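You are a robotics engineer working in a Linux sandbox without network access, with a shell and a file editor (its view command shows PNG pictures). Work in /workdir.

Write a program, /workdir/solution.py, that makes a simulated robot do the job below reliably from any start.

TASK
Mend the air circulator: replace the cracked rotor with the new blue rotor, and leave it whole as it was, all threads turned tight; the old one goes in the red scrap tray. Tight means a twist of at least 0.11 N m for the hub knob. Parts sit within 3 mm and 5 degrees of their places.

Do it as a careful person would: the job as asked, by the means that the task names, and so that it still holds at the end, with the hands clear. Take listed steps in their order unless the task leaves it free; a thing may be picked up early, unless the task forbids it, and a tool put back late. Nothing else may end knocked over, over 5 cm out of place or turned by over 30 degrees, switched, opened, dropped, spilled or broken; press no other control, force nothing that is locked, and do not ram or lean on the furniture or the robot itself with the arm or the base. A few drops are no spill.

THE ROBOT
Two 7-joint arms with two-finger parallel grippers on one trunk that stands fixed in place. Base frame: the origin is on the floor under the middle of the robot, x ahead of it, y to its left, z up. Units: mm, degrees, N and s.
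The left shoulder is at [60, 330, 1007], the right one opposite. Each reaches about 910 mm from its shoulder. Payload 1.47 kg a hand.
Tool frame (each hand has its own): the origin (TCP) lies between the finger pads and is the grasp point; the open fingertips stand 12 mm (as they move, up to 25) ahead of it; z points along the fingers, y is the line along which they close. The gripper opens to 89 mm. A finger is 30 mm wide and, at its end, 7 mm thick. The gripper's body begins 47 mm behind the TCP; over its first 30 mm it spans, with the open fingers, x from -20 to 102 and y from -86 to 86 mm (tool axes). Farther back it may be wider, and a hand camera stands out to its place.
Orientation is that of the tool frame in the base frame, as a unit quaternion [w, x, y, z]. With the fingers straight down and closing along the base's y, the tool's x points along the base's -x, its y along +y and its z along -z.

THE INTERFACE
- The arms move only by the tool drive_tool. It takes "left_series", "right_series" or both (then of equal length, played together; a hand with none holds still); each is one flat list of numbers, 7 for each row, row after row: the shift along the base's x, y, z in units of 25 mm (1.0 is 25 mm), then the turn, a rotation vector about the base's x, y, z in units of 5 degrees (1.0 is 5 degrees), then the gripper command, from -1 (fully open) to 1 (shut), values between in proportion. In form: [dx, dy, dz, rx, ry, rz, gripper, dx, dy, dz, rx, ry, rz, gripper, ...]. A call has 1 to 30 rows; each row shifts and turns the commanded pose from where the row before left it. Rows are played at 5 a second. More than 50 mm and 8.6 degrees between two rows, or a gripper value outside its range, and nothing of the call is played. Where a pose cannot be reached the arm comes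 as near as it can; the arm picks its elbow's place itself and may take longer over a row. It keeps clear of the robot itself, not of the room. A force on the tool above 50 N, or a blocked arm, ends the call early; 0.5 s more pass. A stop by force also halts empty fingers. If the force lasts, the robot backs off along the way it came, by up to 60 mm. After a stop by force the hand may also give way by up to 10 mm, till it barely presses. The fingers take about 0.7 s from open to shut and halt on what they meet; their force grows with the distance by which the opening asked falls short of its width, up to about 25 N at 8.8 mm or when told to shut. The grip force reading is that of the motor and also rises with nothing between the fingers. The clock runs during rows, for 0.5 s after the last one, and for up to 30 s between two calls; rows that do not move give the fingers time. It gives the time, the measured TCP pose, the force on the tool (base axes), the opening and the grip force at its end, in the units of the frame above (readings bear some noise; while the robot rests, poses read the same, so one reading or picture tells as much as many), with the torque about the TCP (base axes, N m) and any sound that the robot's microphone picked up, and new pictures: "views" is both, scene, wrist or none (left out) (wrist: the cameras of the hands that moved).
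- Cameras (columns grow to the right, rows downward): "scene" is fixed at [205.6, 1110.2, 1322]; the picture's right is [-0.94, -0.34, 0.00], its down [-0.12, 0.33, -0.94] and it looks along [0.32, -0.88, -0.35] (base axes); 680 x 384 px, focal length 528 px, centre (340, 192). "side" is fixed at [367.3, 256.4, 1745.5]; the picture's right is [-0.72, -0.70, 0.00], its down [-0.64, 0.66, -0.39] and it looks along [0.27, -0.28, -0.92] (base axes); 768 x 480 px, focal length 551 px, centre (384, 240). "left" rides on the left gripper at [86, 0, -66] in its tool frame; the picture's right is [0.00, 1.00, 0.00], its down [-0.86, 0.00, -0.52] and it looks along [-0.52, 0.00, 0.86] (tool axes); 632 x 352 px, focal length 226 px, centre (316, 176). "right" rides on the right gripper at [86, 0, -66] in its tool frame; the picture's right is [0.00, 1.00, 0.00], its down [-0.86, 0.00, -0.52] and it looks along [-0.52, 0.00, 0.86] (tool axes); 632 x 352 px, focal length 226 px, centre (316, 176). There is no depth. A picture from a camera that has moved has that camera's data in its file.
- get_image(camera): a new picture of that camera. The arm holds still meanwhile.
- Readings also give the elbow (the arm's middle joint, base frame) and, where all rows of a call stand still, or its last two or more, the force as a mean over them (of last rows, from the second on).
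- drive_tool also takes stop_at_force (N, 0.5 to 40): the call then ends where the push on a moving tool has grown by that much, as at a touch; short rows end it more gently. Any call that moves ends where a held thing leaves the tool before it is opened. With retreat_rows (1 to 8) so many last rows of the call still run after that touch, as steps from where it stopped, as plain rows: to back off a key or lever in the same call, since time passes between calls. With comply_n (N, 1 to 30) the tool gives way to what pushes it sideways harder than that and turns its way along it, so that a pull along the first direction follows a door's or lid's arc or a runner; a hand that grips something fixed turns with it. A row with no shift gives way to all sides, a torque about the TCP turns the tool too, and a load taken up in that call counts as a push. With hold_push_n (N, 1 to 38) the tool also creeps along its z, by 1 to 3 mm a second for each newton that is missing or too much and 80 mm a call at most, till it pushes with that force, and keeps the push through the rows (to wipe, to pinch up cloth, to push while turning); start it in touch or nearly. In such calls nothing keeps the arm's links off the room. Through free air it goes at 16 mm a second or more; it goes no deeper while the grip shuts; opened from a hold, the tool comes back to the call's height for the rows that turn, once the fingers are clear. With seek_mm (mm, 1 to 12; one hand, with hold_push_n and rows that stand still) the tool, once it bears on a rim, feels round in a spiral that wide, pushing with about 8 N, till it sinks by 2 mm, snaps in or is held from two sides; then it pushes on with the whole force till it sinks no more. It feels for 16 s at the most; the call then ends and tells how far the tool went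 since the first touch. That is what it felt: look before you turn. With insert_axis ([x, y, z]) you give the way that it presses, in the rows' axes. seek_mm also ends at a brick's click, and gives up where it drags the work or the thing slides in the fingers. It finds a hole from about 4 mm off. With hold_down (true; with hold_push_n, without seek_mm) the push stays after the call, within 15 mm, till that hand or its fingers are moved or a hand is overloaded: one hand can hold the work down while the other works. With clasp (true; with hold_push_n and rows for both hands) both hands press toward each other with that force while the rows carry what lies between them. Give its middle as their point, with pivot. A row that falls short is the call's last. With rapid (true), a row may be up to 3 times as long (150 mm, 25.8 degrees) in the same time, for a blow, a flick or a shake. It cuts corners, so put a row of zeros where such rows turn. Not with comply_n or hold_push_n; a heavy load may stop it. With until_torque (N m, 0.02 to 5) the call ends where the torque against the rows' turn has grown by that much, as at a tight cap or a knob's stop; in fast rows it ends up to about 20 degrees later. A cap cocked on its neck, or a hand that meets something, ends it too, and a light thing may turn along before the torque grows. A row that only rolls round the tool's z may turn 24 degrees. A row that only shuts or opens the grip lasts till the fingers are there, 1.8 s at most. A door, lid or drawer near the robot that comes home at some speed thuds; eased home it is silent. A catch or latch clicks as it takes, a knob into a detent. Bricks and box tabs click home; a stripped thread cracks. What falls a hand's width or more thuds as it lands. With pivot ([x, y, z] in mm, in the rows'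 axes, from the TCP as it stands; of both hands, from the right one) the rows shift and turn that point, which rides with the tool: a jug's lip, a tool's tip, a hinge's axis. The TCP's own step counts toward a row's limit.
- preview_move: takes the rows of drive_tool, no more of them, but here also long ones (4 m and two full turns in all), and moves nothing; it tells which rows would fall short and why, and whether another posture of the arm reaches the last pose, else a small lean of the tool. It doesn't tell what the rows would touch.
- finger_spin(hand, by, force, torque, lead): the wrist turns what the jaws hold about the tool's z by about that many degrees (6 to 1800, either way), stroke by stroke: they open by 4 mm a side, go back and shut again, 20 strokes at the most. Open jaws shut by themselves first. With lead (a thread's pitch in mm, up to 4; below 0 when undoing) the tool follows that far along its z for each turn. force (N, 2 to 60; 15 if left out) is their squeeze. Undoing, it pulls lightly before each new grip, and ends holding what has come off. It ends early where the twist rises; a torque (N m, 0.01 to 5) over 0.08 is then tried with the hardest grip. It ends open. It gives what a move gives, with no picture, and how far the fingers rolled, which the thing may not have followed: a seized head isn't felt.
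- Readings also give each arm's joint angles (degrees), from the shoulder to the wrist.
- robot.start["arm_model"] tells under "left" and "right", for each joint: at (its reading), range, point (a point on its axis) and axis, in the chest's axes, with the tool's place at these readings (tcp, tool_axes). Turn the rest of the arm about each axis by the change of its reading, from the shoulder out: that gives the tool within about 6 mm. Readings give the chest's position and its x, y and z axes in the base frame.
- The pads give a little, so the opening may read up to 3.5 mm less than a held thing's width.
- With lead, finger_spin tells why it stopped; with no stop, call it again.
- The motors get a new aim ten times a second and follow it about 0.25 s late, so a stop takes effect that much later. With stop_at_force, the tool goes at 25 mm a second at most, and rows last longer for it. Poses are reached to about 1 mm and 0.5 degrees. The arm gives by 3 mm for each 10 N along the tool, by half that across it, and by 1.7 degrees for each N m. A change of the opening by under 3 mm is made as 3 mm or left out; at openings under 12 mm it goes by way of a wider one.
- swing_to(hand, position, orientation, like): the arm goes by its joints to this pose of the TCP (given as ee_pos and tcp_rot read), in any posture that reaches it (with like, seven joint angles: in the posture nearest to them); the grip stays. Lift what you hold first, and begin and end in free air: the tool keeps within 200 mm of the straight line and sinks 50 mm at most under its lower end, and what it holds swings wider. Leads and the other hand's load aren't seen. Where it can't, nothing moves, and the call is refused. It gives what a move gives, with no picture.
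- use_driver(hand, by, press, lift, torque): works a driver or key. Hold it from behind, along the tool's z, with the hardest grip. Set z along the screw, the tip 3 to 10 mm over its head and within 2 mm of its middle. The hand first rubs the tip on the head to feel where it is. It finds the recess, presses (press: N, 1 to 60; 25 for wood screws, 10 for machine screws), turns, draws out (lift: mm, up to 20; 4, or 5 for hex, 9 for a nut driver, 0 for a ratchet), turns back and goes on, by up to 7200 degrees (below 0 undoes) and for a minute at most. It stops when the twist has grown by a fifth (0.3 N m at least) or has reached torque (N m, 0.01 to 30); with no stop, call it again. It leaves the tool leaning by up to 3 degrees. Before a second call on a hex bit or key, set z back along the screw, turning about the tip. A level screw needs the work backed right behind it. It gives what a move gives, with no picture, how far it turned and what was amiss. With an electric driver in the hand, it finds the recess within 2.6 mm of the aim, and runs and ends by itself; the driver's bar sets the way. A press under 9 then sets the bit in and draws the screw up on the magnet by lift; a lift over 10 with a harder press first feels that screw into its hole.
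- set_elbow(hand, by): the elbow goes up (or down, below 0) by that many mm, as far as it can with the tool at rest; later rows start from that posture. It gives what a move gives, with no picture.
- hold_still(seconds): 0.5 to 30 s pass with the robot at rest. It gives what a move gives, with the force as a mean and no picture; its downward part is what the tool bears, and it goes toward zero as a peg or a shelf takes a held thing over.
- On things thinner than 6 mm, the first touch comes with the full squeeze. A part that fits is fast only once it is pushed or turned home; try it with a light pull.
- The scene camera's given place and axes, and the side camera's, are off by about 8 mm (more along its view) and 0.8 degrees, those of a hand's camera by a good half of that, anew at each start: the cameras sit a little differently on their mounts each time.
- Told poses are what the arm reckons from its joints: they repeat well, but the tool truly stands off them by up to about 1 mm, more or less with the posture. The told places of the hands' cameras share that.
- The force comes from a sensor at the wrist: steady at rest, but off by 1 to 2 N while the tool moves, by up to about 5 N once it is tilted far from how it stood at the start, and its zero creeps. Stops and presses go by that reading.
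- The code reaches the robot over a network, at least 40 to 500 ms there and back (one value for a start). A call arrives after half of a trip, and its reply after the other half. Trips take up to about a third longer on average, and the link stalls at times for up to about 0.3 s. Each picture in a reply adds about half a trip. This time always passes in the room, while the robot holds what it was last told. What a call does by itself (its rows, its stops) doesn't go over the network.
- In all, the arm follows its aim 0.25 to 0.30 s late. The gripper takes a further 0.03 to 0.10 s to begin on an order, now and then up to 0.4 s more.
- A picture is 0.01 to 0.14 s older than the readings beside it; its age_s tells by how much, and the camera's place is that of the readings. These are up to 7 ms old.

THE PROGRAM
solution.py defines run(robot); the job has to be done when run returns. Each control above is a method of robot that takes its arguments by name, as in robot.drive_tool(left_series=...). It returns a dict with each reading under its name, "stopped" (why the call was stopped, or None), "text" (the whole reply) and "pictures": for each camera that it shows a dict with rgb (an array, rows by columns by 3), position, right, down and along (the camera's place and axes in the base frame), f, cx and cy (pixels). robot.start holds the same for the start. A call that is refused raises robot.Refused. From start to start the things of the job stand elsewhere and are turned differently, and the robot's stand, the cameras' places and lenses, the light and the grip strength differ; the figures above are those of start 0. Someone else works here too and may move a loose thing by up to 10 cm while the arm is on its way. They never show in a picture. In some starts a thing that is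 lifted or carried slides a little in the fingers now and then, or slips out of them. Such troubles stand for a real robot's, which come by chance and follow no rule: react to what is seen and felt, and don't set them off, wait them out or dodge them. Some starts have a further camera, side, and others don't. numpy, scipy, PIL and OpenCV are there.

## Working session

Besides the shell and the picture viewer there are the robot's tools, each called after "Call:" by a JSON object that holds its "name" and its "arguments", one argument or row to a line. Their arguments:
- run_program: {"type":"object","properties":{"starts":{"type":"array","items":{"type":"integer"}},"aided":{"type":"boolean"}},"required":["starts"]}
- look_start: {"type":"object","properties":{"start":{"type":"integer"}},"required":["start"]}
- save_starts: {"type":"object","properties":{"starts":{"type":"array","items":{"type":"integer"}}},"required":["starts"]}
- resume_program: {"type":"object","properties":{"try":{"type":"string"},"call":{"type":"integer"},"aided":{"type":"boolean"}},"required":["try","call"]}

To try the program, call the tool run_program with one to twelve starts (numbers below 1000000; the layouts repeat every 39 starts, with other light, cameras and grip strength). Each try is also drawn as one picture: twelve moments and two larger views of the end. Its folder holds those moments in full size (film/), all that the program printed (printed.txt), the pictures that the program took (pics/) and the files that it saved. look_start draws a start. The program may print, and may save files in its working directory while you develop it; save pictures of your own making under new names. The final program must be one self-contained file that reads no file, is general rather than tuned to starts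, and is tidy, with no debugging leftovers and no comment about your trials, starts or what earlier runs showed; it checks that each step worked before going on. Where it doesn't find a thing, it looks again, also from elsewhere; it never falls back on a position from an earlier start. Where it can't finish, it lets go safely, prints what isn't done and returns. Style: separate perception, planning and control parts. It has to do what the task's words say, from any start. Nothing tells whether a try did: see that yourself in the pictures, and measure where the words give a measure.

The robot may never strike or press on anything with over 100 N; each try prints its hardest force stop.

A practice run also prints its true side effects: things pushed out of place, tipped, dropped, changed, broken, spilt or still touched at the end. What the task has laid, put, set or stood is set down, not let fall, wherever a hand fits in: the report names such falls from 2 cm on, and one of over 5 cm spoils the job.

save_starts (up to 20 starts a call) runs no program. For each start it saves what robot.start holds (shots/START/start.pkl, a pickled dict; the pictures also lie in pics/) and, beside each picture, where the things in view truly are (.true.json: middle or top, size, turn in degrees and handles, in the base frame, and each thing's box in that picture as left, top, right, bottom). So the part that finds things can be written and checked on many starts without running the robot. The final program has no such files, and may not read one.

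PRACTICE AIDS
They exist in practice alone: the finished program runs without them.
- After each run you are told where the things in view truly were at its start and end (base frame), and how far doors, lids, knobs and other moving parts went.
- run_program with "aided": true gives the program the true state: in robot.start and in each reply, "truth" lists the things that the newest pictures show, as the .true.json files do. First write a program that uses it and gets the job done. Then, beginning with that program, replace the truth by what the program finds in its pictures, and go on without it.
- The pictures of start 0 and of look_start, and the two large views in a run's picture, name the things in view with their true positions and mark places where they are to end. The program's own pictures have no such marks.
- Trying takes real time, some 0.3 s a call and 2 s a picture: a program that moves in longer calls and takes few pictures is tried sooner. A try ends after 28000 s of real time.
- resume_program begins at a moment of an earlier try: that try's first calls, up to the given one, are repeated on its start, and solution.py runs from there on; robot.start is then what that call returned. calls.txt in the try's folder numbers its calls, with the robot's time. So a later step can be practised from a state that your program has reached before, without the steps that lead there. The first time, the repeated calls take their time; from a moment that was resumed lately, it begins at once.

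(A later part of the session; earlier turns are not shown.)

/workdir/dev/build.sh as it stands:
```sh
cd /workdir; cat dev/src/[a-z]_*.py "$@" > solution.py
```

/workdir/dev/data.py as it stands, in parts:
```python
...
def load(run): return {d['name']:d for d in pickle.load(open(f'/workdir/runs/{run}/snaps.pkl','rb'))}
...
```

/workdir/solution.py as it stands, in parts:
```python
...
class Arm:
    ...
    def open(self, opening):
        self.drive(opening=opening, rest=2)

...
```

```bash
cd /workdir/runs && n=$(grep -n '!!!!!' 052_start295/log.txt | head -1 | cut -d: -f1); sed -n "$((n-24)),$((n+22))p" 052_start295/log.txt | cut -c1-230; grep -l "passed its limit" */log.txt | tr '\n' ' '
```

```text
1188.3 r drive<lift<pick_up<take {'stop_at_force': 16} [553.1, -301.8, 808.0] [0.0, 0.0] F [0.0, 0.0, -1.0] w 18.8 
1190.9 r drive<back_out<travel<arrive  [553.7, -301.6, 967.4] [-0.0, 0.0] F [0.0, 0.0, -0.0] w 18.8 
1194.1 r drive<move<travel<arrive  [619.5, -87.2, 935.6] [-34.0, 0.0] F [0.0, 0.0, -1.0] w 18.8 
1194.1 LOOK 42 see_held<line_up<fit_peg
1194.1    fit peg fit_held<see_held 0.19/8 moved [-1.6, 1.2, 0.4] 0.0 err [-1.1, 0.9, -1.0] tilt 0.7/2
1194.1    fit fan see<line_up 0.59/107 moved [-0.3, -0.0, 0.4] 0.2 err [-0.6, 0.4, 0.4] yaw -0.0 tilt 0.0/0
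1195.8 r drive<move<hover<line_up  [619.4, -87.2, 906.5] [-34.0, 0.0] F [0.0, 0.0, -1.0] w 18.8 
1197.1 r drive<move<insert<fit_peg  [619.6, -87.0, 903.6] [-34.0, 0.0] F [0.0, 0.0, -1.0] w 18.8 
1198.4 r drive<move<insert<fit_peg  [618.6, -87.7, 903.8] [-34.0, 1.0] F [0.0, 0.0, -0.0] w 18.8 
1200.7 r drive<insert<fit_peg<fit_pegs {'stop_at_force': 4} [619.4, -88.4, 893.8] [-34.0, 1.0] F [2.0, -1.0, -0.0] w 18.8 ['stopped in row 8 (right hand): TOUCH']
1203.4 r drive<press<push_on<insert {'hold_push_n': 8.0, 'comply_n': 2} [619.4, -88.6, 888.8] [-34.0, 1.0] F [-1.0, -2.0, 8.0] w 18.8 
1205.8 r drive<press<press_home<fit_peg {'hold_push_n': 20.0, 'comply_n': 2} [619.3, -89.1, 883.7] [-34.0, 1.0] F [-0.0, -1.0, 19.0] w 18.8 ['heard: snap']
1207.3 r drive<press<press_home<fit_peg {'hold_push_n': 2, 'comply_n': 2} [619.1, -89.2, 883.8] [-34.0, 1.0] F [4.0, 2.0, 3.0] w 18.8 
1209.1 r drive<open<let_go<fit_peg  [619.1, -89.2, 883.7] [-34.0, 1.0] F [0.0, 0.0, -0.0] w 30.4 
1210.4 r drive<move<let_go<fit_peg  [617.0, -91.3, 906.3] [-34.0, 1.0] F [0.0, 1.0, -1.0] w 30.8 
1211.7 r drive<move<let_go<fit_peg  [618.9, -89.3, 909.5] [-34.0, 0.0] F [0.0, 0.0, -1.0] w 30.8 
1215.5 r drive<back_out<travel<grasp  [618.5, -87.5, 967.3] [-34.0, 0.0] F [0.0, 0.0, -1.0] w 30.4 
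1218.7 r drive<move<travel<grasp  [553.9, -253.2, 837.4] [-30.0, -0.0] F [0.0, 0.0, -1.0] w 30.4 
1220.8 r drive<grasp<pick_up<take {'stop_at_force': 8} [553.9, -252.9, 806.6] [-30.0, -0.0] F [0.0, 0.0, -0.0] w 30.4 
1220.8 LOOK 43 grasp<pick_up<take
1220.8    fit peg see<grasp 0.77/37 moved [-1.0, 1.6, 0.6] 0.0 err [-0.3, 0.5, 0.1] tilt 0.0/0
1222.5 r drive<move<grasp<pick_up  [553.1, -251.1, 807.2] [-30.0, -0.0] F [0.0, 0.0, -0.0] w 30.8 
1224.4 r drive<grasp<pick_up<take {'stop_at_force': 5} [553.3, -251.1, 786.6] [-30.0, -0.0] F [0.0, 0.0, -0.0] w 30.4 
1225.4 r drive<shut<grasp<pick_up  [552.4, -251.9, 786.9] [-30.0, -0.0] F [0.0, -0.0, -1.0] w 18.8 ['stops so far: 1, the hardest at 50 N', 'stopped in row 1 (right hand): the force on the tool passed its limit at 50 N (the readin
1225.4 !!!!! stopped in row 1 (right hand): the force on the tool passed its limit at 50 N (the readings are from after the stop); the commanded pose is now the measured one
1226.5 r drive<open<recover<attempt  [552.2, -251.6, 786.9] [-30.0, -0.0] F [0.0, 0.0, -1.0] w 30.4 ['stops so far: 1, the hardest at 50 N']
1229.5 r drive<back_out<recover<attempt  [552.8, -251.5, 967.4] [-30.0, -0.0] F [0.0, 0.0, -0.0] w 30.4 ['stops so far: 1, the hardest at 50 N']
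1233.2 r drive<move<travel<grasp  [553.2, -251.2, 837.5] [-30.0, -0.0] F [0.0, 0.0, -0.0] w 30.4 ['stops so far: 1, the hardest at 50 N']
1235.3 r drive<grasp<pick_up<take {'stop_at_force': 8} [552.7, -252.0, 806.2] [-30.0, -0.0] F [0.0, 0.0, -0.0] w 30.4 ['stops so far: 1, the hardest at 50 N']
1235.3 LOOK 44 grasp<pick_up<take
1235.3    fit peg see<grasp 0.79/38 moved [-0.1, 0.1, 0.1] 0.0 err [-0.4, 0.6, -0.5] tilt 0.0/0
1236.9 r drive<move<grasp<pick_up  [552.8, -251.9, 806.4] [-30.0, -0.0] F [0.0, 0.0, -0.0] w 30.4 ['stops so far: 1, the hardest at 50 N']
1238.9 r drive<grasp<pick_up<take {'stop_at_force': 5} [553.2, -252.0, 786.2] [-30.0, -0.0] F [0.0, 0.0, -0.0] w 30.4 ['stops so far: 1, the hardest at 50 N']
1240.2 r drive<shut<grasp<pick_up  [553.1, -252.1, 786.2] [-30.0, -0.0] F [0.0, -0.0, -0.0] w 18.8 ['stops so far: 1, the hardest at 50 N']
1242.0 r drive<lift<pick_up<take {'stop_at_force': 16} [553.3, -251.7, 807.8] [-30.0, -0.0] F [0.0, 0.0, -1.0] w 18.8 ['stops so far: 1, the hardest at 50 N']
1244.5 r drive<back_out<travel<arrive  [552.6, -251.0, 968.2] [-30.0, 0.0] F [0.0, 0.0, -1.0] w 18.8 ['stops so far: 1, the hardest at 50 N']
1248.9 r drive<move<travel<arrive  [679.6, -255.1, 936.0] [74.0, -0.0] F [0.0, 0.0, -1.0] w 18.8 ['stops so far: 1, the hardest at 50 N']
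1248.9 LOOK 45 see_held<line_up<fit_peg
1248.9    fit peg fit_held<see_held 0.38/16 moved [0.1, 0.6, 0.1] 0.0 err [-0.4, -1.2, -0.7] tilt 0.1/2
1248.9    fit fan see<line_up 0.57/106 moved [-0.0, 0.3, -0.1] 0.1 err [-0.6, 0.7, -0.2] yaw 0.1 tilt 0.0/0
1250.5 r drive<move<hover<line_up  [680.6, -255.3, 906.1] [74.0, -0.0] F [0.0, 0.0, -1.0] w 18.8 ['stops so far: 1, the hardest at 50 N']
1251.9 r drive<move<insert<fit_peg  [680.7, -255.0, 903.2] [74.0, -0.0] F [0.0, 0.0, -0.0] w 18.8 ['stops so far: 1, the hardest at 50 N']
1253.8 r drive<insert<fit_peg<fit_pegs {'stop_at_force': 4} [680.9, -255.3, 897.1] [74.0, -0.0] F [0.0, 0.0, -0.0] w 18.8 ['stops so far: 1, the hardest at 50 N', 'stopped in row 6 (right hand): TOUCH']
1258.8 r drive<press<insert<fit_peg {'hold_push_n': 8.0, 'seek_mm': 4} [680.2, -258.4, 888.9] [74.0, 0.0] F [1.0, 1.0, 1.0] w 18.8 ['the right tool went since the first touch: [-1.0, -3.1, -8.2]', 'stops so far: 1, the hardest at 
1261.4 r drive<press<push_on<insert {'hold_push_n': 8.0, 'comply_n': 2} [680.2, -258.4, 888.8] [74.0, 0.0] F [-2.0, 1.0, 8.0] w 18.8 ['stops so far: 1, the hardest at 50 N']
1263.7 r drive<press<press_home<fit_peg {'hold_push_n': 20.0, 'comply_n': 2} [680.3, -258.2, 883.4] [74.0, 0.0] F [-1.0, 0.0, 19.0] w 18.8 ['heard: snap', 'stops so far: 1, the hardest at 50 N']
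1265.2 r drive<press<press_home<fit_peg {'hold_push_n': 2, 'comply_n': 2} [680.3, -258.1, 883.4] [74.0, 0.0] F [2.0, 1.0, 4.0] w 18.8 ['stops so far: 1, the hardest at 50 N']
052_start295/log.txt 
```

```bash
cd /workdir && sh dev/build.sh && awk 'length>108{print FNR": "length}' solution.py; python - <<'EOF'
import ast,re,collections
src=open('solution.py').read(); t=ast.parse(src)
words=collections.Counter(re.findall(r'[A-Za-z_]\w*',src))
names=[n.name for n in ast.walk(t) if isinstance(n,(ast.FunctionDef,ast.ClassDef))]+[n.id for n in ast.walk(t) if isinstance(n,ast.Name) and isinstance(n.ctx,ast.Store)]
print('used once:',sorted({n for n in names if words[n]==1}))
print([w for w in ('truth','pickle','_log','TWIST\'','BOX') if w in src])
EOF
rm -rf dev/src_ok052; cp -r dev/src dev/src_ok052; md5sum solution.py; wc -l solution.py; tail -9 solution.py
```

```text
used once: []
[]
f04bb08de26bb78e406b958167844ad3  solution.py
2626 solution.py


def run(robot):
    job = Job(robot)
    while job.steps and job.attempt(*job.steps[0]):
        job.steps.pop(0)
    job.finish()
    left = "; ".join(title for title, _ in job.steps)
    print(f"Not done: {left}" if left else "The circulator is mended.")
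```

Call:
{"name": "run_program", "arguments": {
  "starts": [1038,1039,1040,1041,1042,1043,1044,1045,1046,1047,1048,1049]
}}

```text
start 1038: the program ran to its end; ended at 918 s after 284 calls; force stops 0; side effects: none; picture: runs/053_start1038/film.png
truly, at the start (base frame, mm): circulator motor middle [598.0, -121.0, 807.0], turned -128.0 degrees; new blue rotor middle [504.0, 247.0, 757.0], turned -103.0 degrees; wire guard middle [598.0, -121.0, 878.0], turned -128.0 degrees; hub knob middle [587.0, -112.0, 873.0], turned -128.0 degrees; guard peg middle [669.0, -176.0, 858.0], turned -128.0 degrees; guard peg middle [601.0, -9.0, 858.0], turned -128.0 degrees; guard peg middle [490.0, -151.0, 858.0], turned -128.0 degrees; cracked rotor middle [587.0, -112.0, 847.0], turned -128.0 degrees; scrap top [704.0, 327.0, 746.0], turned -90.0 degrees; blue job board middle [631.0, -8.0, 743.0], turned -90.0 degrees; red scrap tray middle [704.0, 327.0, 758.0], turned -90.0 degrees
truly, at the end (base frame, mm): circulator motor middle [598.0, -122.0, 807.0], turned -129.0 degrees; new blue rotor middle [587.0, -112.0, 847.0], turned -38.0 degrees; wire guard middle [598.0, -122.0, 878.0], turned -129.0 degrees; hub knob middle [587.0, -113.0, 873.0], turned 59.0 degrees; guard peg middle [668.0, -178.0, 858.0], turned 40.0 degrees; guard peg middle [603.0, -10.0, 858.0], turned -128.0 degrees; guard peg middle [490.0, -151.0, 858.0], turned -122.0 degrees; cracked rotor middle [705.0, 327.0, 761.0], turned -84.0 degrees; scrap top [704.0, 327.0, 746.0], turned -90.0 degrees
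The circulator is mended.

start 1039: the program ran to its end; ended at 849 s after 265 calls; force stops 0; side effects: none; picture: runs/053_start1039/film.png
truly, at the start (base frame, mm): circulator motor middle [568.0, -134.0, 807.0], turned -97.0 degrees; new blue rotor middle [451.0, 118.0, 757.0], turned 32.0 degrees; wire guard middle [568.0, -134.0, 878.0], turned -97.0 degrees; hub knob middle [555.0, -133.0, 873.0], turned -97.0 degrees; guard peg middle [658.0, -145.0, 858.0], turned -97.0 degrees; guard peg middle [514.0, -37.0, 858.0], turned -97.0 degrees; guard peg middle [492.0, -216.0, 858.0], turned -97.0 degrees; cracked rotor middle [555.0, -133.0, 847.0], turned -97.0 degrees; scrap top [657.0, 285.0, 746.0], turned -89.0 degrees; blue job board middle [591.0, -51.0, 743.0], turned -89.0 degrees
truly, at the end (base frame, mm): circulator motor middle [569.0, -134.0, 807.0], turned -97.0 degrees; new blue rotor middle [556.0, -132.0, 847.0], turned -9.0 degrees; wire guard middle [568.0, -134.0, 878.0], turned -97.0 degrees; hub knob middle [555.0, -132.0, 873.0], turned -90.0 degrees; guard peg middle [658.0, -145.0, 858.0], turned -99.0 degrees; guard peg middle [515.0, -36.0, 858.0], turned -111.0 degrees; guard peg middle [492.0, -215.0, 858.0], turned -109.0 degrees; cracked rotor middle [657.0, 287.0, 761.0], turned 8.0 degrees; scrap top [657.0, 285.0, 746.0], turned -89.0 degrees
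The circulator is mended.

start 1040: the program ran to its end; ended at 899 s after 284 calls; force stops 0; side effects: none; picture: runs/053_start1040/film.png
truly, at the start (base frame, mm): circulator motor middle [600.0, -201.0, 807.0], turned -120.0 degrees; new blue rotor middle [554.0, 79.0, 757.0], turned -90.0 degrees; wire guard middle [600.0, -201.0, 878.0], turned -120.0 degrees; hub knob middle [588.0, -195.0, 873.0], turned -120.0 degrees; guard peg middle [678.0, -246.0, 858.0], turned -120.0 degrees; guard peg middle [587.0, -91.0, 858.0], turned -120.0 degrees; guard peg middle [498.0, -247.0, 858.0], turned -120.0 degrees; cracked rotor middle [588.0, -195.0, 847.0], turned -120.0 degrees; scrap top [705.0, 243.0, 746.0], turned -90.0 degrees; blue job board middle [637.0, -93.0, 743.0], turned -90.0 degrees; red scrap tray middle [705.0, 243.0, 758.0], turned -90.0 degrees
truly, at the end (base frame, mm): circulator motor middle [600.0, -201.0, 807.0], turned -120.0 degrees; new blue rotor middle [588.0, -194.0, 847.0], turned -119.0 degrees; wire guard middle [600.0, -201.0, 878.0], turned -120.0 degrees; hub knob middle [588.0, -194.0, 873.0], turned 60.0 degrees; guard peg middle [678.0, -246.0, 858.0], turned -122.0 degrees; guard peg middle [587.0, -90.0, 859.0], turned -138.0 degrees; guard peg middle [498.0, -246.0, 858.0], turned 72.0 degrees; cracked rotor middle [705.0, 241.0, 761.0], turned -30.0 degrees; scrap top [705.0, 243.0, 746.0], turned -90.0 degrees
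fit the new rotor: the new rotor is not where it was
The circulator is mended.

start 1041: the program ran to its end; ended at 927 s after 282 calls; force stops 0; side effects: none; picture: runs/053_start1041/film.png
truly, at the start (base frame, mm): circulator motor middle [586.0, -187.0, 807.0], turned -99.0 degrees; new blue rotor middle [568.0, 62.0, 757.0], turned -90.0 degrees; wire guard middle [586.0, -187.0, 878.0], turned -99.0 degrees; hub knob middle [573.0, -184.0, 873.0], turned -99.0 degrees; guard peg middle [675.0, -201.0, 858.0], turned -99.0 degrees; guard peg middle [536.0, -87.0, 858.0], turned -99.0 degrees; guard peg middle [507.0, -265.0, 858.0], turned -99.0 degrees; cracked rotor middle [573.0, -184.0, 847.0], turned -99.0 degrees; scrap top [720.0, 225.0, 746.0], turned -90.0 degrees
truly, at the end (base frame, mm): circulator motor middle [585.0, -187.0, 807.0], turned -99.0 degrees; new blue rotor middle [572.0, -185.0, 847.0], turned -99.0 degrees; wire guard middle [586.0, -187.0, 878.0], turned -99.0 degrees; hub knob middle [572.0, -185.0, 873.0], turned -90.0 degrees; guard peg middle [674.0, -200.0, 858.0], turned -100.0 degrees; guard peg middle [534.0, -88.0, 858.0], turned -105.0 degrees; guard peg middle [506.0, -266.0, 859.0], turned -97.0 degrees; cracked rotor middle [719.0, 224.0, 761.0], turned -114.0 degrees; scrap top [720.0, 225.0, 746.0], turned -90.0 degrees
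fit the new rotor: the new rotor is not where it was
The circulator is mended.

start 1042: the program ran to its end; ended at 853 s after 261 calls; force stops 0; side effects: none; picture: runs/053_start1042/film.png
truly, at the start (base frame, mm): circulator motor middle [600.0, -179.0, 807.0], turned -122.0 degrees; new blue rotor middle [557.0, 100.0, 757.0], turned -91.0 degrees; wire guard middle [600.0, -179.0, 878.0], turned -122.0 degrees; hub knob middle [588.0, -172.0, 873.0], turned -122.0 degrees; guard peg middle [677.0, -227.0, 858.0], turned -122.0 degrees; guard peg middle [591.0, -68.0, 858.0], turned -122.0 degrees; guard peg middle [496.0, -221.0, 858.0], turned -122.0 degrees; cracked rotor middle [588.0, -172.0, 847.0], turned -122.0 degrees; scrap top [711.0, 261.0, 746.0], turned -91.0 degrees; blue job board middle [637.0, -73.0, 743.0], turned -91.0 degrees
truly, at the end (base frame, mm): circulator motor middle [600.0, -179.0, 807.0], turned -122.0 degrees; new blue rotor middle [589.0, -172.0, 847.0], turned -122.0 degrees; wire guard middle [600.0, -179.0, 878.0], turned -122.0 degrees; hub knob middle [588.0, -172.0, 873.0], turned -129.0 degrees; guard peg middle [677.0, -227.0, 858.0], turned -124.0 degrees; guard peg middle [591.0, -68.0, 859.0], turned -122.0 degrees; guard peg middle [497.0, -221.0, 858.0], turned -100.0 degrees; cracked rotor middle [712.0, 260.0, 761.0], turned -136.0 degrees; scrap top [711.0, 261.0, 746.0], turned -91.0 degrees
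The circulator is mended.

start 1043: the program ran to its end; ended at 918 s after 281 calls; force stops 0; side effects: none; picture: runs/053_start1043/film.png
truly, at the start (base frame, mm): circulator motor middle [678.0, -213.0, 807.0], turned -115.0 degrees; new blue rotor middle [608.0, 72.0, 757.0], turned -91.0 degrees; wire guard middle [678.0, -213.0, 878.0], turned -115.0 degrees; hub knob middle [666.0, -207.0, 873.0], turned -115.0 degrees; guard peg middle [760.0, -251.0, 858.0], turned -115.0 degrees; guard peg middle [657.0, -103.0, 858.0], turned -115.0 degrees; guard peg middle [580.0, -266.0, 858.0], turned -115.0 degrees; cracked rotor middle [666.0, -207.0, 847.0], turned -115.0 degrees; scrap top [761.0, 234.0, 746.0], turned -91.0 degrees; blue job board middle [688.0, -100.0, 743.0], turned -91.0 degrees
truly, at the end (base frame, mm): circulator motor middle [678.0, -213.0, 807.0], turned -116.0 degrees; new blue rotor middle [666.0, -207.0, 847.0], turned -115.0 degrees; wire guard middle [678.0, -212.0, 878.0], turned -116.0 degrees; hub knob middle [665.0, -207.0, 873.0], turned -120.0 degrees; guard peg middle [759.0, -252.0, 858.0], turned -116.0 degrees; guard peg middle [657.0, -103.0, 858.0], turned -115.0 degrees; guard peg middle [579.0, -265.0, 858.0], turned -111.0 degrees; cracked rotor middle [761.0, 233.0, 761.0], turned -40.0 degrees; scrap top [761.0, 234.0, 746.0], turned -91.0 degrees
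The circulator is mended.

start 1044: the program ran to its end; ended at 880 s after 277 calls; force stops 0; side effects: none; picture: runs/053_start1044/film.png
truly, at the start (base frame, mm): circulator motor middle [667.0, -223.0, 807.0], turned -116.0 degrees; new blue rotor middle [529.0, 128.0, 757.0], turned -104.0 degrees; wire guard middle [667.0, -223.0, 878.0], turned -116.0 degrees; hub knob middle [655.0, -217.0, 873.0], turned -116.0 degrees; guard peg middle [749.0, -262.0, 858.0], turned -116.0 degrees; guard peg middle [647.0, -114.0, 858.0], turned -116.0 degrees; guard peg middle [569.0, -276.0, 858.0], turned -116.0 degrees; cracked rotor middle [655.0, -217.0, 847.0], turned -116.0 degrees; scrap top [720.0, 225.0, 746.0], turned -90.0 degrees
truly, at the end (base frame, mm): circulator motor middle [668.0, -223.0, 807.0], turned -116.0 degrees; new blue rotor middle [656.0, -217.0, 847.0], turned -116.0 degrees; wire guard middle [668.0, -224.0, 878.0], turned -116.0 degrees; hub knob middle [655.0, -217.0, 873.0], turned -119.0 degrees; guard peg middle [749.0, -263.0, 858.0], turned -115.0 degrees; guard peg middle [648.0, -114.0, 858.0], turned -115.0 degrees; guard peg middle [569.0, -276.0, 858.0], turned -118.0 degrees; cracked rotor middle [721.0, 225.0, 761.0], turned -130.0 degrees; scrap top [720.0, 225.0, 746.0], turned -90.0 degrees
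The circulator is mended.

start 1045: the program ran to its end; ended at 914 s after 273 calls; force stops 0; side effects: none; picture: runs/053_start1045/film.png
truly, at the start (base frame, mm): circulator motor middle [696.0, -140.0, 807.0], turned -66.0 degrees; new blue rotor middle [618.0, 112.0, 757.0], turned -90.0 degrees; wire guard middle [696.0, -140.0, 878.0], turned -66.0 degrees; hub knob middle [683.0, -146.0, 873.0], turned -66.0 degrees; guard peg middle [778.0, -104.0, 858.0], turned -66.0 degrees; guard peg middle [599.0, -84.0, 858.0], turned -66.0 degrees; guard peg middle [671.0, -249.0, 858.0], turned -66.0 degrees; cracked rotor middle [683.0, -146.0, 847.0], turned -66.0 degrees; scrap top [770.0, 275.0, 746.0], turned -90.0 degrees
truly, at the end (base frame, mm): circulator motor middle [695.0, -140.0, 807.0], turned -66.0 degrees; new blue rotor middle [683.0, -146.0, 847.0], turned -156.0 degrees; wire guard middle [695.0, -140.0, 878.0], turned -66.0 degrees; hub knob middle [683.0, -146.0, 873.0], turned -57.0 degrees; guard peg middle [778.0, -104.0, 858.0], turned -53.0 degrees; guard peg middle [599.0, -85.0, 858.0], turned 86.0 degrees; guard peg middle [672.0, -249.0, 858.0], turned -67.0 degrees; cracked rotor middle [770.0, 274.0, 761.0], turned -21.0 degrees; scrap top [770.0, 275.0, 746.0], turned -90.0 degrees
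The circulator is mended.

start 1046: the program ran to its end; ended at 943 s after 283 calls; force stops 0; side effects: none; picture: runs/053_start1046/film.png
truly, at the start (base frame, mm): circulator motor middle [673.0, -145.0, 807.0], turned -95.0 degrees; new blue rotor middle [614.0, 71.0, 757.0], turned -90.0 degrees; wire guard middle [673.0, -145.0, 878.0], turned -95.0 degrees; hub knob middle [659.0, -143.0, 873.0], turned -95.0 degrees; guard peg middle [763.0, -153.0, 858.0], turned -95.0 degrees; guard peg middle [616.0, -49.0, 858.0], turned -95.0 degrees; guard peg middle [599.0, -228.0, 858.0], turned -95.0 degrees; cracked rotor middle [659.0, -143.0, 847.0], turned -95.0 degrees; scrap top [765.0, 235.0, 746.0], turned -90.0 degrees
truly, at the end (base frame, mm): circulator motor middle [673.0, -144.0, 807.0], turned -96.0 degrees; new blue rotor middle [660.0, -142.0, 847.0], turned -96.0 degrees; wire guard middle [673.0, -144.0, 878.0], turned -96.0 degrees; hub knob middle [659.0, -143.0, 873.0], turned -90.0 degrees; guard peg middle [763.0, -153.0, 858.0], turned -95.0 degrees; guard peg middle [616.0, -48.0, 858.0], turned -96.0 degrees; guard peg middle [599.0, -227.0, 858.0], turned -95.0 degrees; cracked rotor middle [764.0, 235.0, 761.0], turned -111.0 degrees; scrap top [765.0, 235.0, 746.0], turned -90.0 degrees
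fit the new rotor: the new rotor is not where it was
The circulator is mended.

start 1047: the program ran to its end; ended at 989 s after 283 calls; force stops 0; side effects: none; picture: runs/053_start1047/film.png
truly, at the start (base frame, mm): circulator motor middle [719.0, -213.0, 807.0], turned -105.0 degrees; new blue rotor middle [564.0, 150.0, 757.0], turned 165.0 degrees; wire guard middle [719.0, -213.0, 878.0], turned -105.0 degrees; hub knob middle [706.0, -209.0, 873.0], turned -105.0 degrees; guard peg middle [806.0, -236.0, 858.0], turned -105.0 degrees; guard peg middle [680.0, -108.0, 858.0], turned -105.0 degrees; guard peg middle [632.0, -282.0, 858.0], turned -105.0 degrees; cracked rotor middle [706.0, -209.0, 847.0], turned -105.0 degrees; scrap top [765.0, 233.0, 746.0], turned -90.0 degrees
truly, at the end (base frame, mm): circulator motor middle [720.0, -212.0, 807.0], turned -106.0 degrees; new blue rotor middle [707.0, -208.0, 847.0], turned 164.0 degrees; wire guard middle [720.0, -212.0, 878.0], turned -106.0 degrees; hub knob middle [707.0, -209.0, 873.0], turned -106.0 degrees; guard peg middle [807.0, -237.0, 858.0], turned -108.0 degrees; guard peg middle [681.0, -108.0, 858.0], turned -106.0 degrees; guard peg middle [633.0, -281.0, 858.0], turned -33.0 degrees; cracked rotor middle [765.0, 233.0, 761.0], turned -75.0 degrees; scrap top [765.0, 233.0, 746.0], turned -90.0 degrees
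The circulator is mended.

start 1048: the program ran to its end; ended at 874 s after 265 calls; force stops 0; side effects: none; picture: runs/053_start1048/film.png
truly, at the start (base frame, mm): circulator motor middle [567.0, -177.0, 807.0], turned -77.0 degrees; new blue rotor middle [518.0, 112.0, 757.0], turned -90.0 degrees; wire guard middle [567.0, -177.0, 878.0], turned -77.0 degrees; hub knob middle [553.0, -180.0, 873.0], turned -77.0 degrees; guard peg middle [655.0, -156.0, 858.0], turned -77.0 degrees; guard peg middle [482.0, -104.0, 858.0], turned -77.0 degrees; guard peg middle [524.0, -280.0, 858.0], turned -77.0 degrees; cracked rotor middle [553.0, -180.0, 847.0], turned -77.0 degrees; scrap top [670.0, 275.0, 746.0], turned -90.0 degrees; blue job board middle [600.0, -60.0, 743.0], turned -90.0 degrees
truly, at the end (base frame, mm): circulator motor middle [567.0, -177.0, 807.0], turned -77.0 degrees; new blue rotor middle [553.0, -180.0, 847.0], turned -77.0 degrees; wire guard middle [568.0, -177.0, 878.0], turned -77.0 degrees; hub knob middle [554.0, -180.0, 873.0], turned -97.0 degrees; guard peg middle [655.0, -157.0, 858.0], turned -81.0 degrees; guard peg middle [483.0, -104.0, 858.0], turned -75.0 degrees; guard peg middle [524.0, -280.0, 858.0], turned -67.0 degrees; cracked rotor middle [669.0, 275.0, 761.0], turned -106.0 degrees; scrap top [670.0, 275.0, 746.0], turned -90.0 degrees
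The circulator is mended.

start 1049: the program ran to its end; ended at 855 s after 276 calls; force stops 0; side effects: none; picture: runs/053_start1049/film.png
truly, at the start (base frame, mm): circulator motor middle [668.0, -107.0, 807.0], turned -97.0 degrees; new blue rotor middle [502.0, 197.0, 757.0], turned 140.0 degrees; wire guard middle [668.0, -107.0, 878.0], turned -97.0 degrees; hub knob middle [654.0, -106.0, 873.0], turned -97.0 degrees; guard peg middle [757.0, -118.0, 858.0], turned -97.0 degrees; guard peg middle [613.0, -10.0, 858.0], turned -97.0 degrees; guard peg middle [592.0, -189.0, 858.0], turned -97.0 degrees; cracked rotor middle [654.0, -106.0, 847.0], turned -97.0 degrees; scrap top [706.0, 292.0, 746.0], turned -91.0 degrees; blue job board middle [632.0, -42.0, 743.0], turned -91.0 degrees; red scrap tray middle [706.0, 292.0, 758.0], turned -91.0 degrees
truly, at the end (base frame, mm): circulator motor middle [668.0, -108.0, 807.0], turned -97.0 degrees; new blue rotor middle [654.0, -106.0, 847.0], turned 84.0 degrees; wire guard middle [668.0, -108.0, 878.0], turned -96.0 degrees; hub knob middle [654.0, -106.0, 873.0], turned 75.0 degrees; guard peg middle [757.0, -118.0, 858.0], turned -95.0 degrees; guard peg middle [613.0, -11.0, 858.0], turned -96.0 degrees; guard peg middle [592.0, -190.0, 858.0], turned -97.0 degrees; cracked rotor middle [707.0, 291.0, 761.0], turned -67.0 degrees; scrap top [706.0, 292.0, 746.0], turned -91.0 degrees
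The circulator is mended.
```

```bash
cd /workdir && md5sum solution.py && python3 -c "import ast;ast.parse(open('solution.py').read());print('ok')" && ls runs | tail -15 && for s in 1040 1041 1046; do echo == $s; cat runs/053_start$s/printed.txt; ls runs/053_start$s; ls runs/053_start$s/pics | grep png | head -60 | tr '\n' ' '; done
```

```text
f04bb08de26bb78e406b958167844ad3  solution.py
ok
052_start292
052_start295
052_start315
053_start1038
053_start1039
053_start1040
053_start1041
053_start1042
053_start1043
053_start1044
053_start1045
053_start1046
053_start1047
053_start1048
053_start1049
== 1040
fit the new rotor: the new rotor is not where it was
The circulator is mended.
calls.txt
film
film.png
pics
printed.txt
solution.py
000_left.png 000_right.png 000_scene.png 000_side.png 002_right.png 005_left.png 007_right.png 011_right.png 014_right.png 016_right.png 021_right.png 024_right.png 034_right.png 044_right.png 058_right.png 067_right.png 081_right.png 089_right.png 103_right.png 111_right.png 116_right.png 121_right.png 134_right.png 139_right.png 144_right.png 151_right.png 157_right.png 161_right.png 164_right.png 167_right.png 175_right.png 182_right.png 187_right.png 194_right.png 210_right.png 212_right.png 215_right.png 222_right.png 228_right.png 233_right.png 240_right.png 254_right.png 261_right.png 275_right.png 283_right.png 297_left.png 299_left.png 301_left.png 304_left.png 306_left.png 309_left.png 317_left.png 322_left.png == 1041
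fit the new rotor: the new rotor is not where it was
The circulator is mended.
calls.txt
film
film.png
pics
printed.txt
solution.py
000_left.png 000_right.png 000_scene.png 000_side.png 002_right.png 005_left.png 007_right.png 011_right.png 014_right.png 016_right.png 020_right.png 022_right.png 025_right.png 027_right.png 030_right.png 035_right.png 038_right.png 049_right.png 058_right.png 072_right.png 082_right.png 094_right.png 102_right.png 115_right.png 122_right.png 128_right.png 132_right.png 146_right.png 151_right.png 156_left.png 158_left.png 160_left.png 162_left.png 164_left.png 168_left.png 175_left.png 180_left.png 186_right.png 190_left.png 194_right.png 202_right.png 208_right.png 212_right.png 220_right.png 235_right.png 237_right.png 240_right.png 247_right.png 253_right.png 257_right.png 265_right.png 278_right.png 286_right.png 302_right.png 309_right.png == 1046
fit the new rotor: the new rotor is not where it was
The circulator is mended.
calls.txt
film
film.png
pics
printed.txt
solution.py
000_left.png 000_right.png 000_scene.png 000_side.png 002_right.png 005_left.png 007_right.png 011_right.png 014_right.png 016_right.png 020_right.png 022_right.png 033_right.png 044_right.png 059_right.png 068_right.png 079_right.png 087_right.png 098_right.png 106_right.png 112_right.png 116_right.png 132_right.png 137_right.png 142_right.png 149_right.png 155_right.png 159_right.png 162_right.png 165_right.png 173_right.png 179_right.png 184_right.png 191_right.png 206_right.png 208_right.png 211_right.png 218_right.png 224_right.png 229_right.png 236_right.png 250_right.png 257_right.png 272_right.png 280_right.png 294_left.png 296_left.png 298_left.png 301_left.png 303_left.png 307_left.png 315_left.png 320_left.png 
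```

```bash
cd /workdir && python3 - <<'E'
from PIL import Image, ImageDraw
import glob,os
rows=[]
for s in (1040,1041,1046):
    p=f'runs/053_start{s}'
    print(s, sorted(os.listdir(p+'/film')))
E

```

```text
1040 ['00_0s.png', '01_33s.png', '02_57s.png', '03_95s.png', '04_121s.png', '05_160s.png', '06_189s.png', '07_361s.png', '08_460s.png', '09_640s.png', '10_753s.png', '11_899s.png']
1041 ['00_0s.png', '01_30s.png', '02_56s.png', '03_99s.png', '04_136s.png', '05_177s.png', '06_210s.png', '07_324s.png', '08_471s.png', '09_584s.png', '10_762s.png', '11_927s.png']
1046 ['00_0s.png', '01_33s.png', '02_70s.png', '03_94s.png', '04_123s.png', '05_149s.png', '06_189s.png', '07_289s.png', '08_467s.png', '09_669s.png', '10_786s.png', '11_943s.png']
```

View /workdir/runs/053_start1040/film.png

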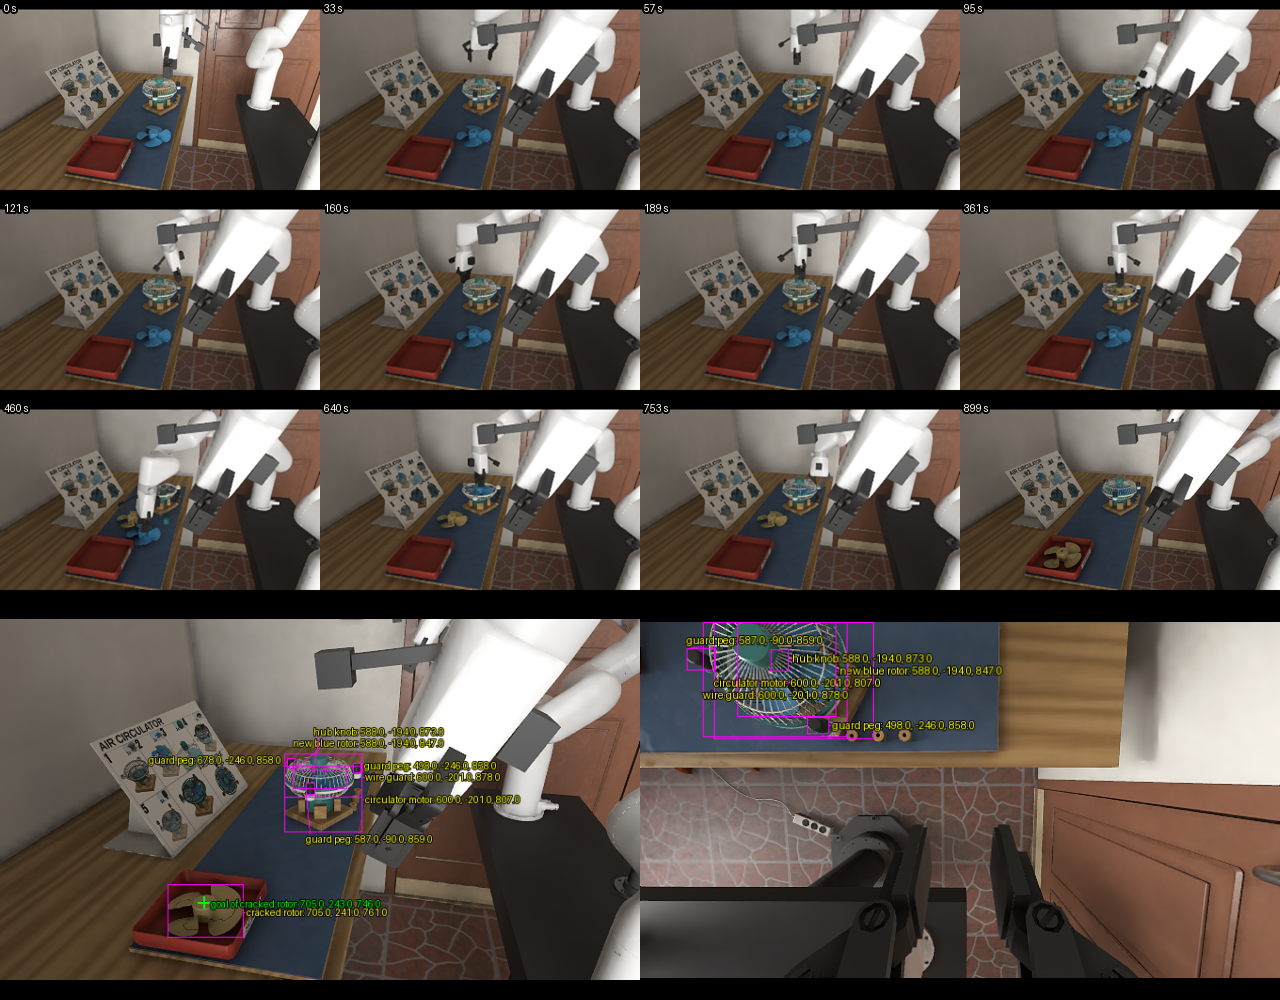

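```bash
cd /workdir && python3 - <<'E'
from PIL import Image, ImageDraw
import glob,os,json
import numpy as np, cv2
for s in (1040,1041,1046):
    p=f'runs/053_start{s}'
    print('==',s)
    for f in sorted(glob.glob(p+'/pics/*.png')):
        n=os.path.basename(f)
        if 'scene' in n or 'side' in n: continue
        j=f[:-4]+'.json'
        if not os.path.exists(j): continue
        c=json.load(open(j))
        im=np.array(Image.open(f).convert('RGB'))
        hsv=cv2.cvtColor(im,cv2.COLOR_RGB2HSV)
        if n==os.path.basename(sorted(glob.glob(p+'/pics/*right.png'))[0]): print(list(c.keys()))
        break
E
cat runs/053_start1040/calls.txt | sed -n 140,170p | cut -c1-150
```

```text
== 1040
== 1041
== 1046
140 462.2 s drive_tool
141 463.7 s drive_tool
142 465.4 s drive_tool
143 467.5 s drive_tool
144 470.4 s drive_tool
145 470.6 s get_image
146 472.1 s drive_tool
147 473.4 s drive_tool
148 474.7 s drive_tool
149 480.4 s drive_tool
150 481.7 s drive_tool
151 483.0 s drive_tool
152 483.2 s get_image
153 485.4 s drive_tool
154 489.9 s drive_tool
155 491.8 s drive_tool
156 492.0 s get_image
157 493.5 s drive_tool
158 495.4 s drive_tool
159 496.9 s drive_tool
160 498.6 s drive_tool
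161 500.7 s drive_tool
162 504.2 s drive_tool
163 504.4 s get_image
164 506.0 s drive_tool
165 507.3 s drive_tool
166 509.3 s drive_tool
167 513.2 s drive_tool
168 514.7 s drive_tool
169 576.8 s finger_spin
170 639.9 s finger_spin
```

```bash
cd /workdir && python3 - <<'E'
from PIL import Image, ImageDraw, ImageChops
import glob,os
W=Image.new('RGB',(4*420,3*300))
for r,s in enumerate((1040,1041,1046)):
    p=f'runs/053_start{s}/film/'
    fs=sorted(os.listdir(p))
    for c,k in enumerate((0,6,7,8)):
        im=Image.open(p+fs[k]).convert('RGB')
        if r==0 and c==0: print(im.size)
        w,h=im.size
        im=im.crop((int(w*.15),int(h*.25),int(w*.8),h)).resize((420,300))
        ImageDraw.Draw(im).text((4,4),f'{s} {fs[k]}',fill=(255,255,0))
        W.paste(im,(c*420,r*300))
W.save('/tmp/cmp_moved.png')
W=Image.new('RGB',(4*420,3*234))
sel={1040:('005_left','002_right','139_right','144_right'),1041:('005_left','002_right','186_right','190_left'),1046:('005_left','002_right','137_right','142_right')}
for r,(s,ns) in enumerate(sel.items()):
    for c,n in enumerate(ns):
        im=Image.open(f'runs/053_start{s}/pics/{n}.png').convert('RGB').resize((420,234))
        ImageDraw.Draw(im).text((4,4),f'{s} {n}',fill=(255,255,0))
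        W.paste(im,(c*420,r*234))
W.save('/tmp/cmp_moved2.png')
E
```

```text
(640, 400)
```

View /tmp/cmp_moved.png

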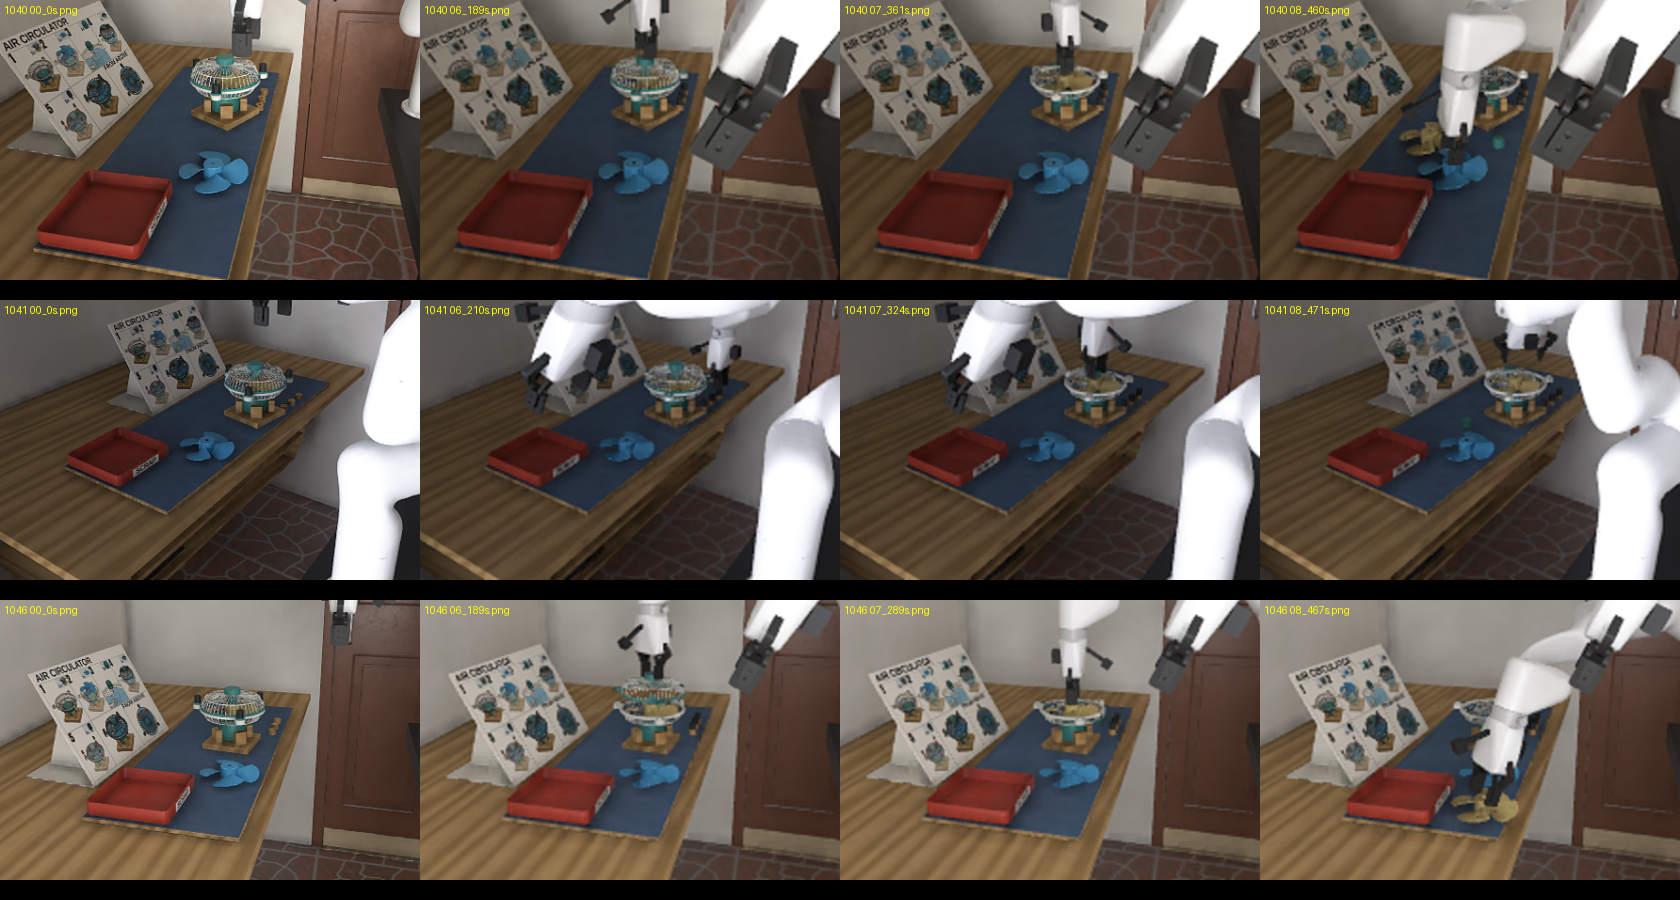

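View /tmp/cmp_moved2.png

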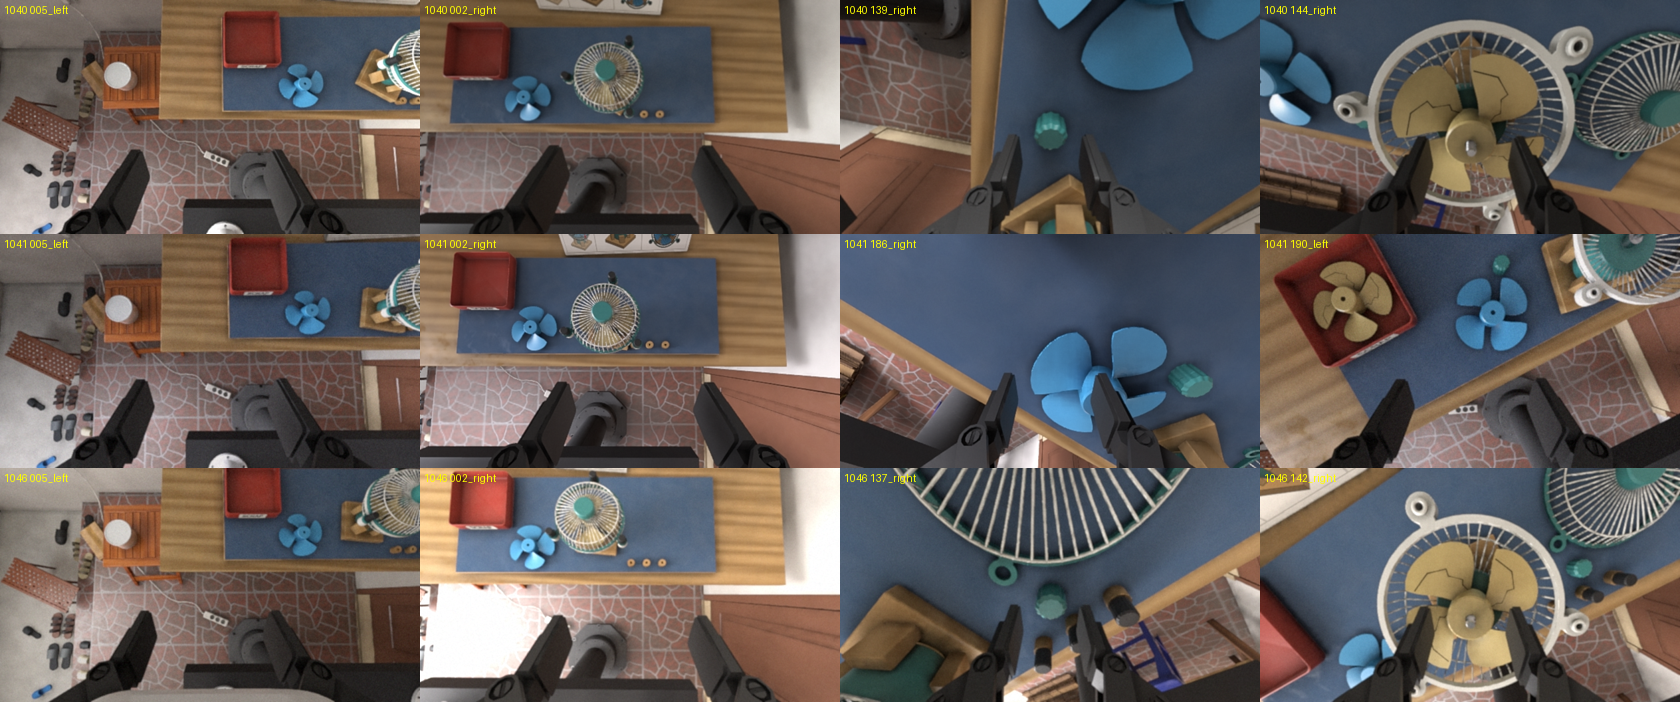

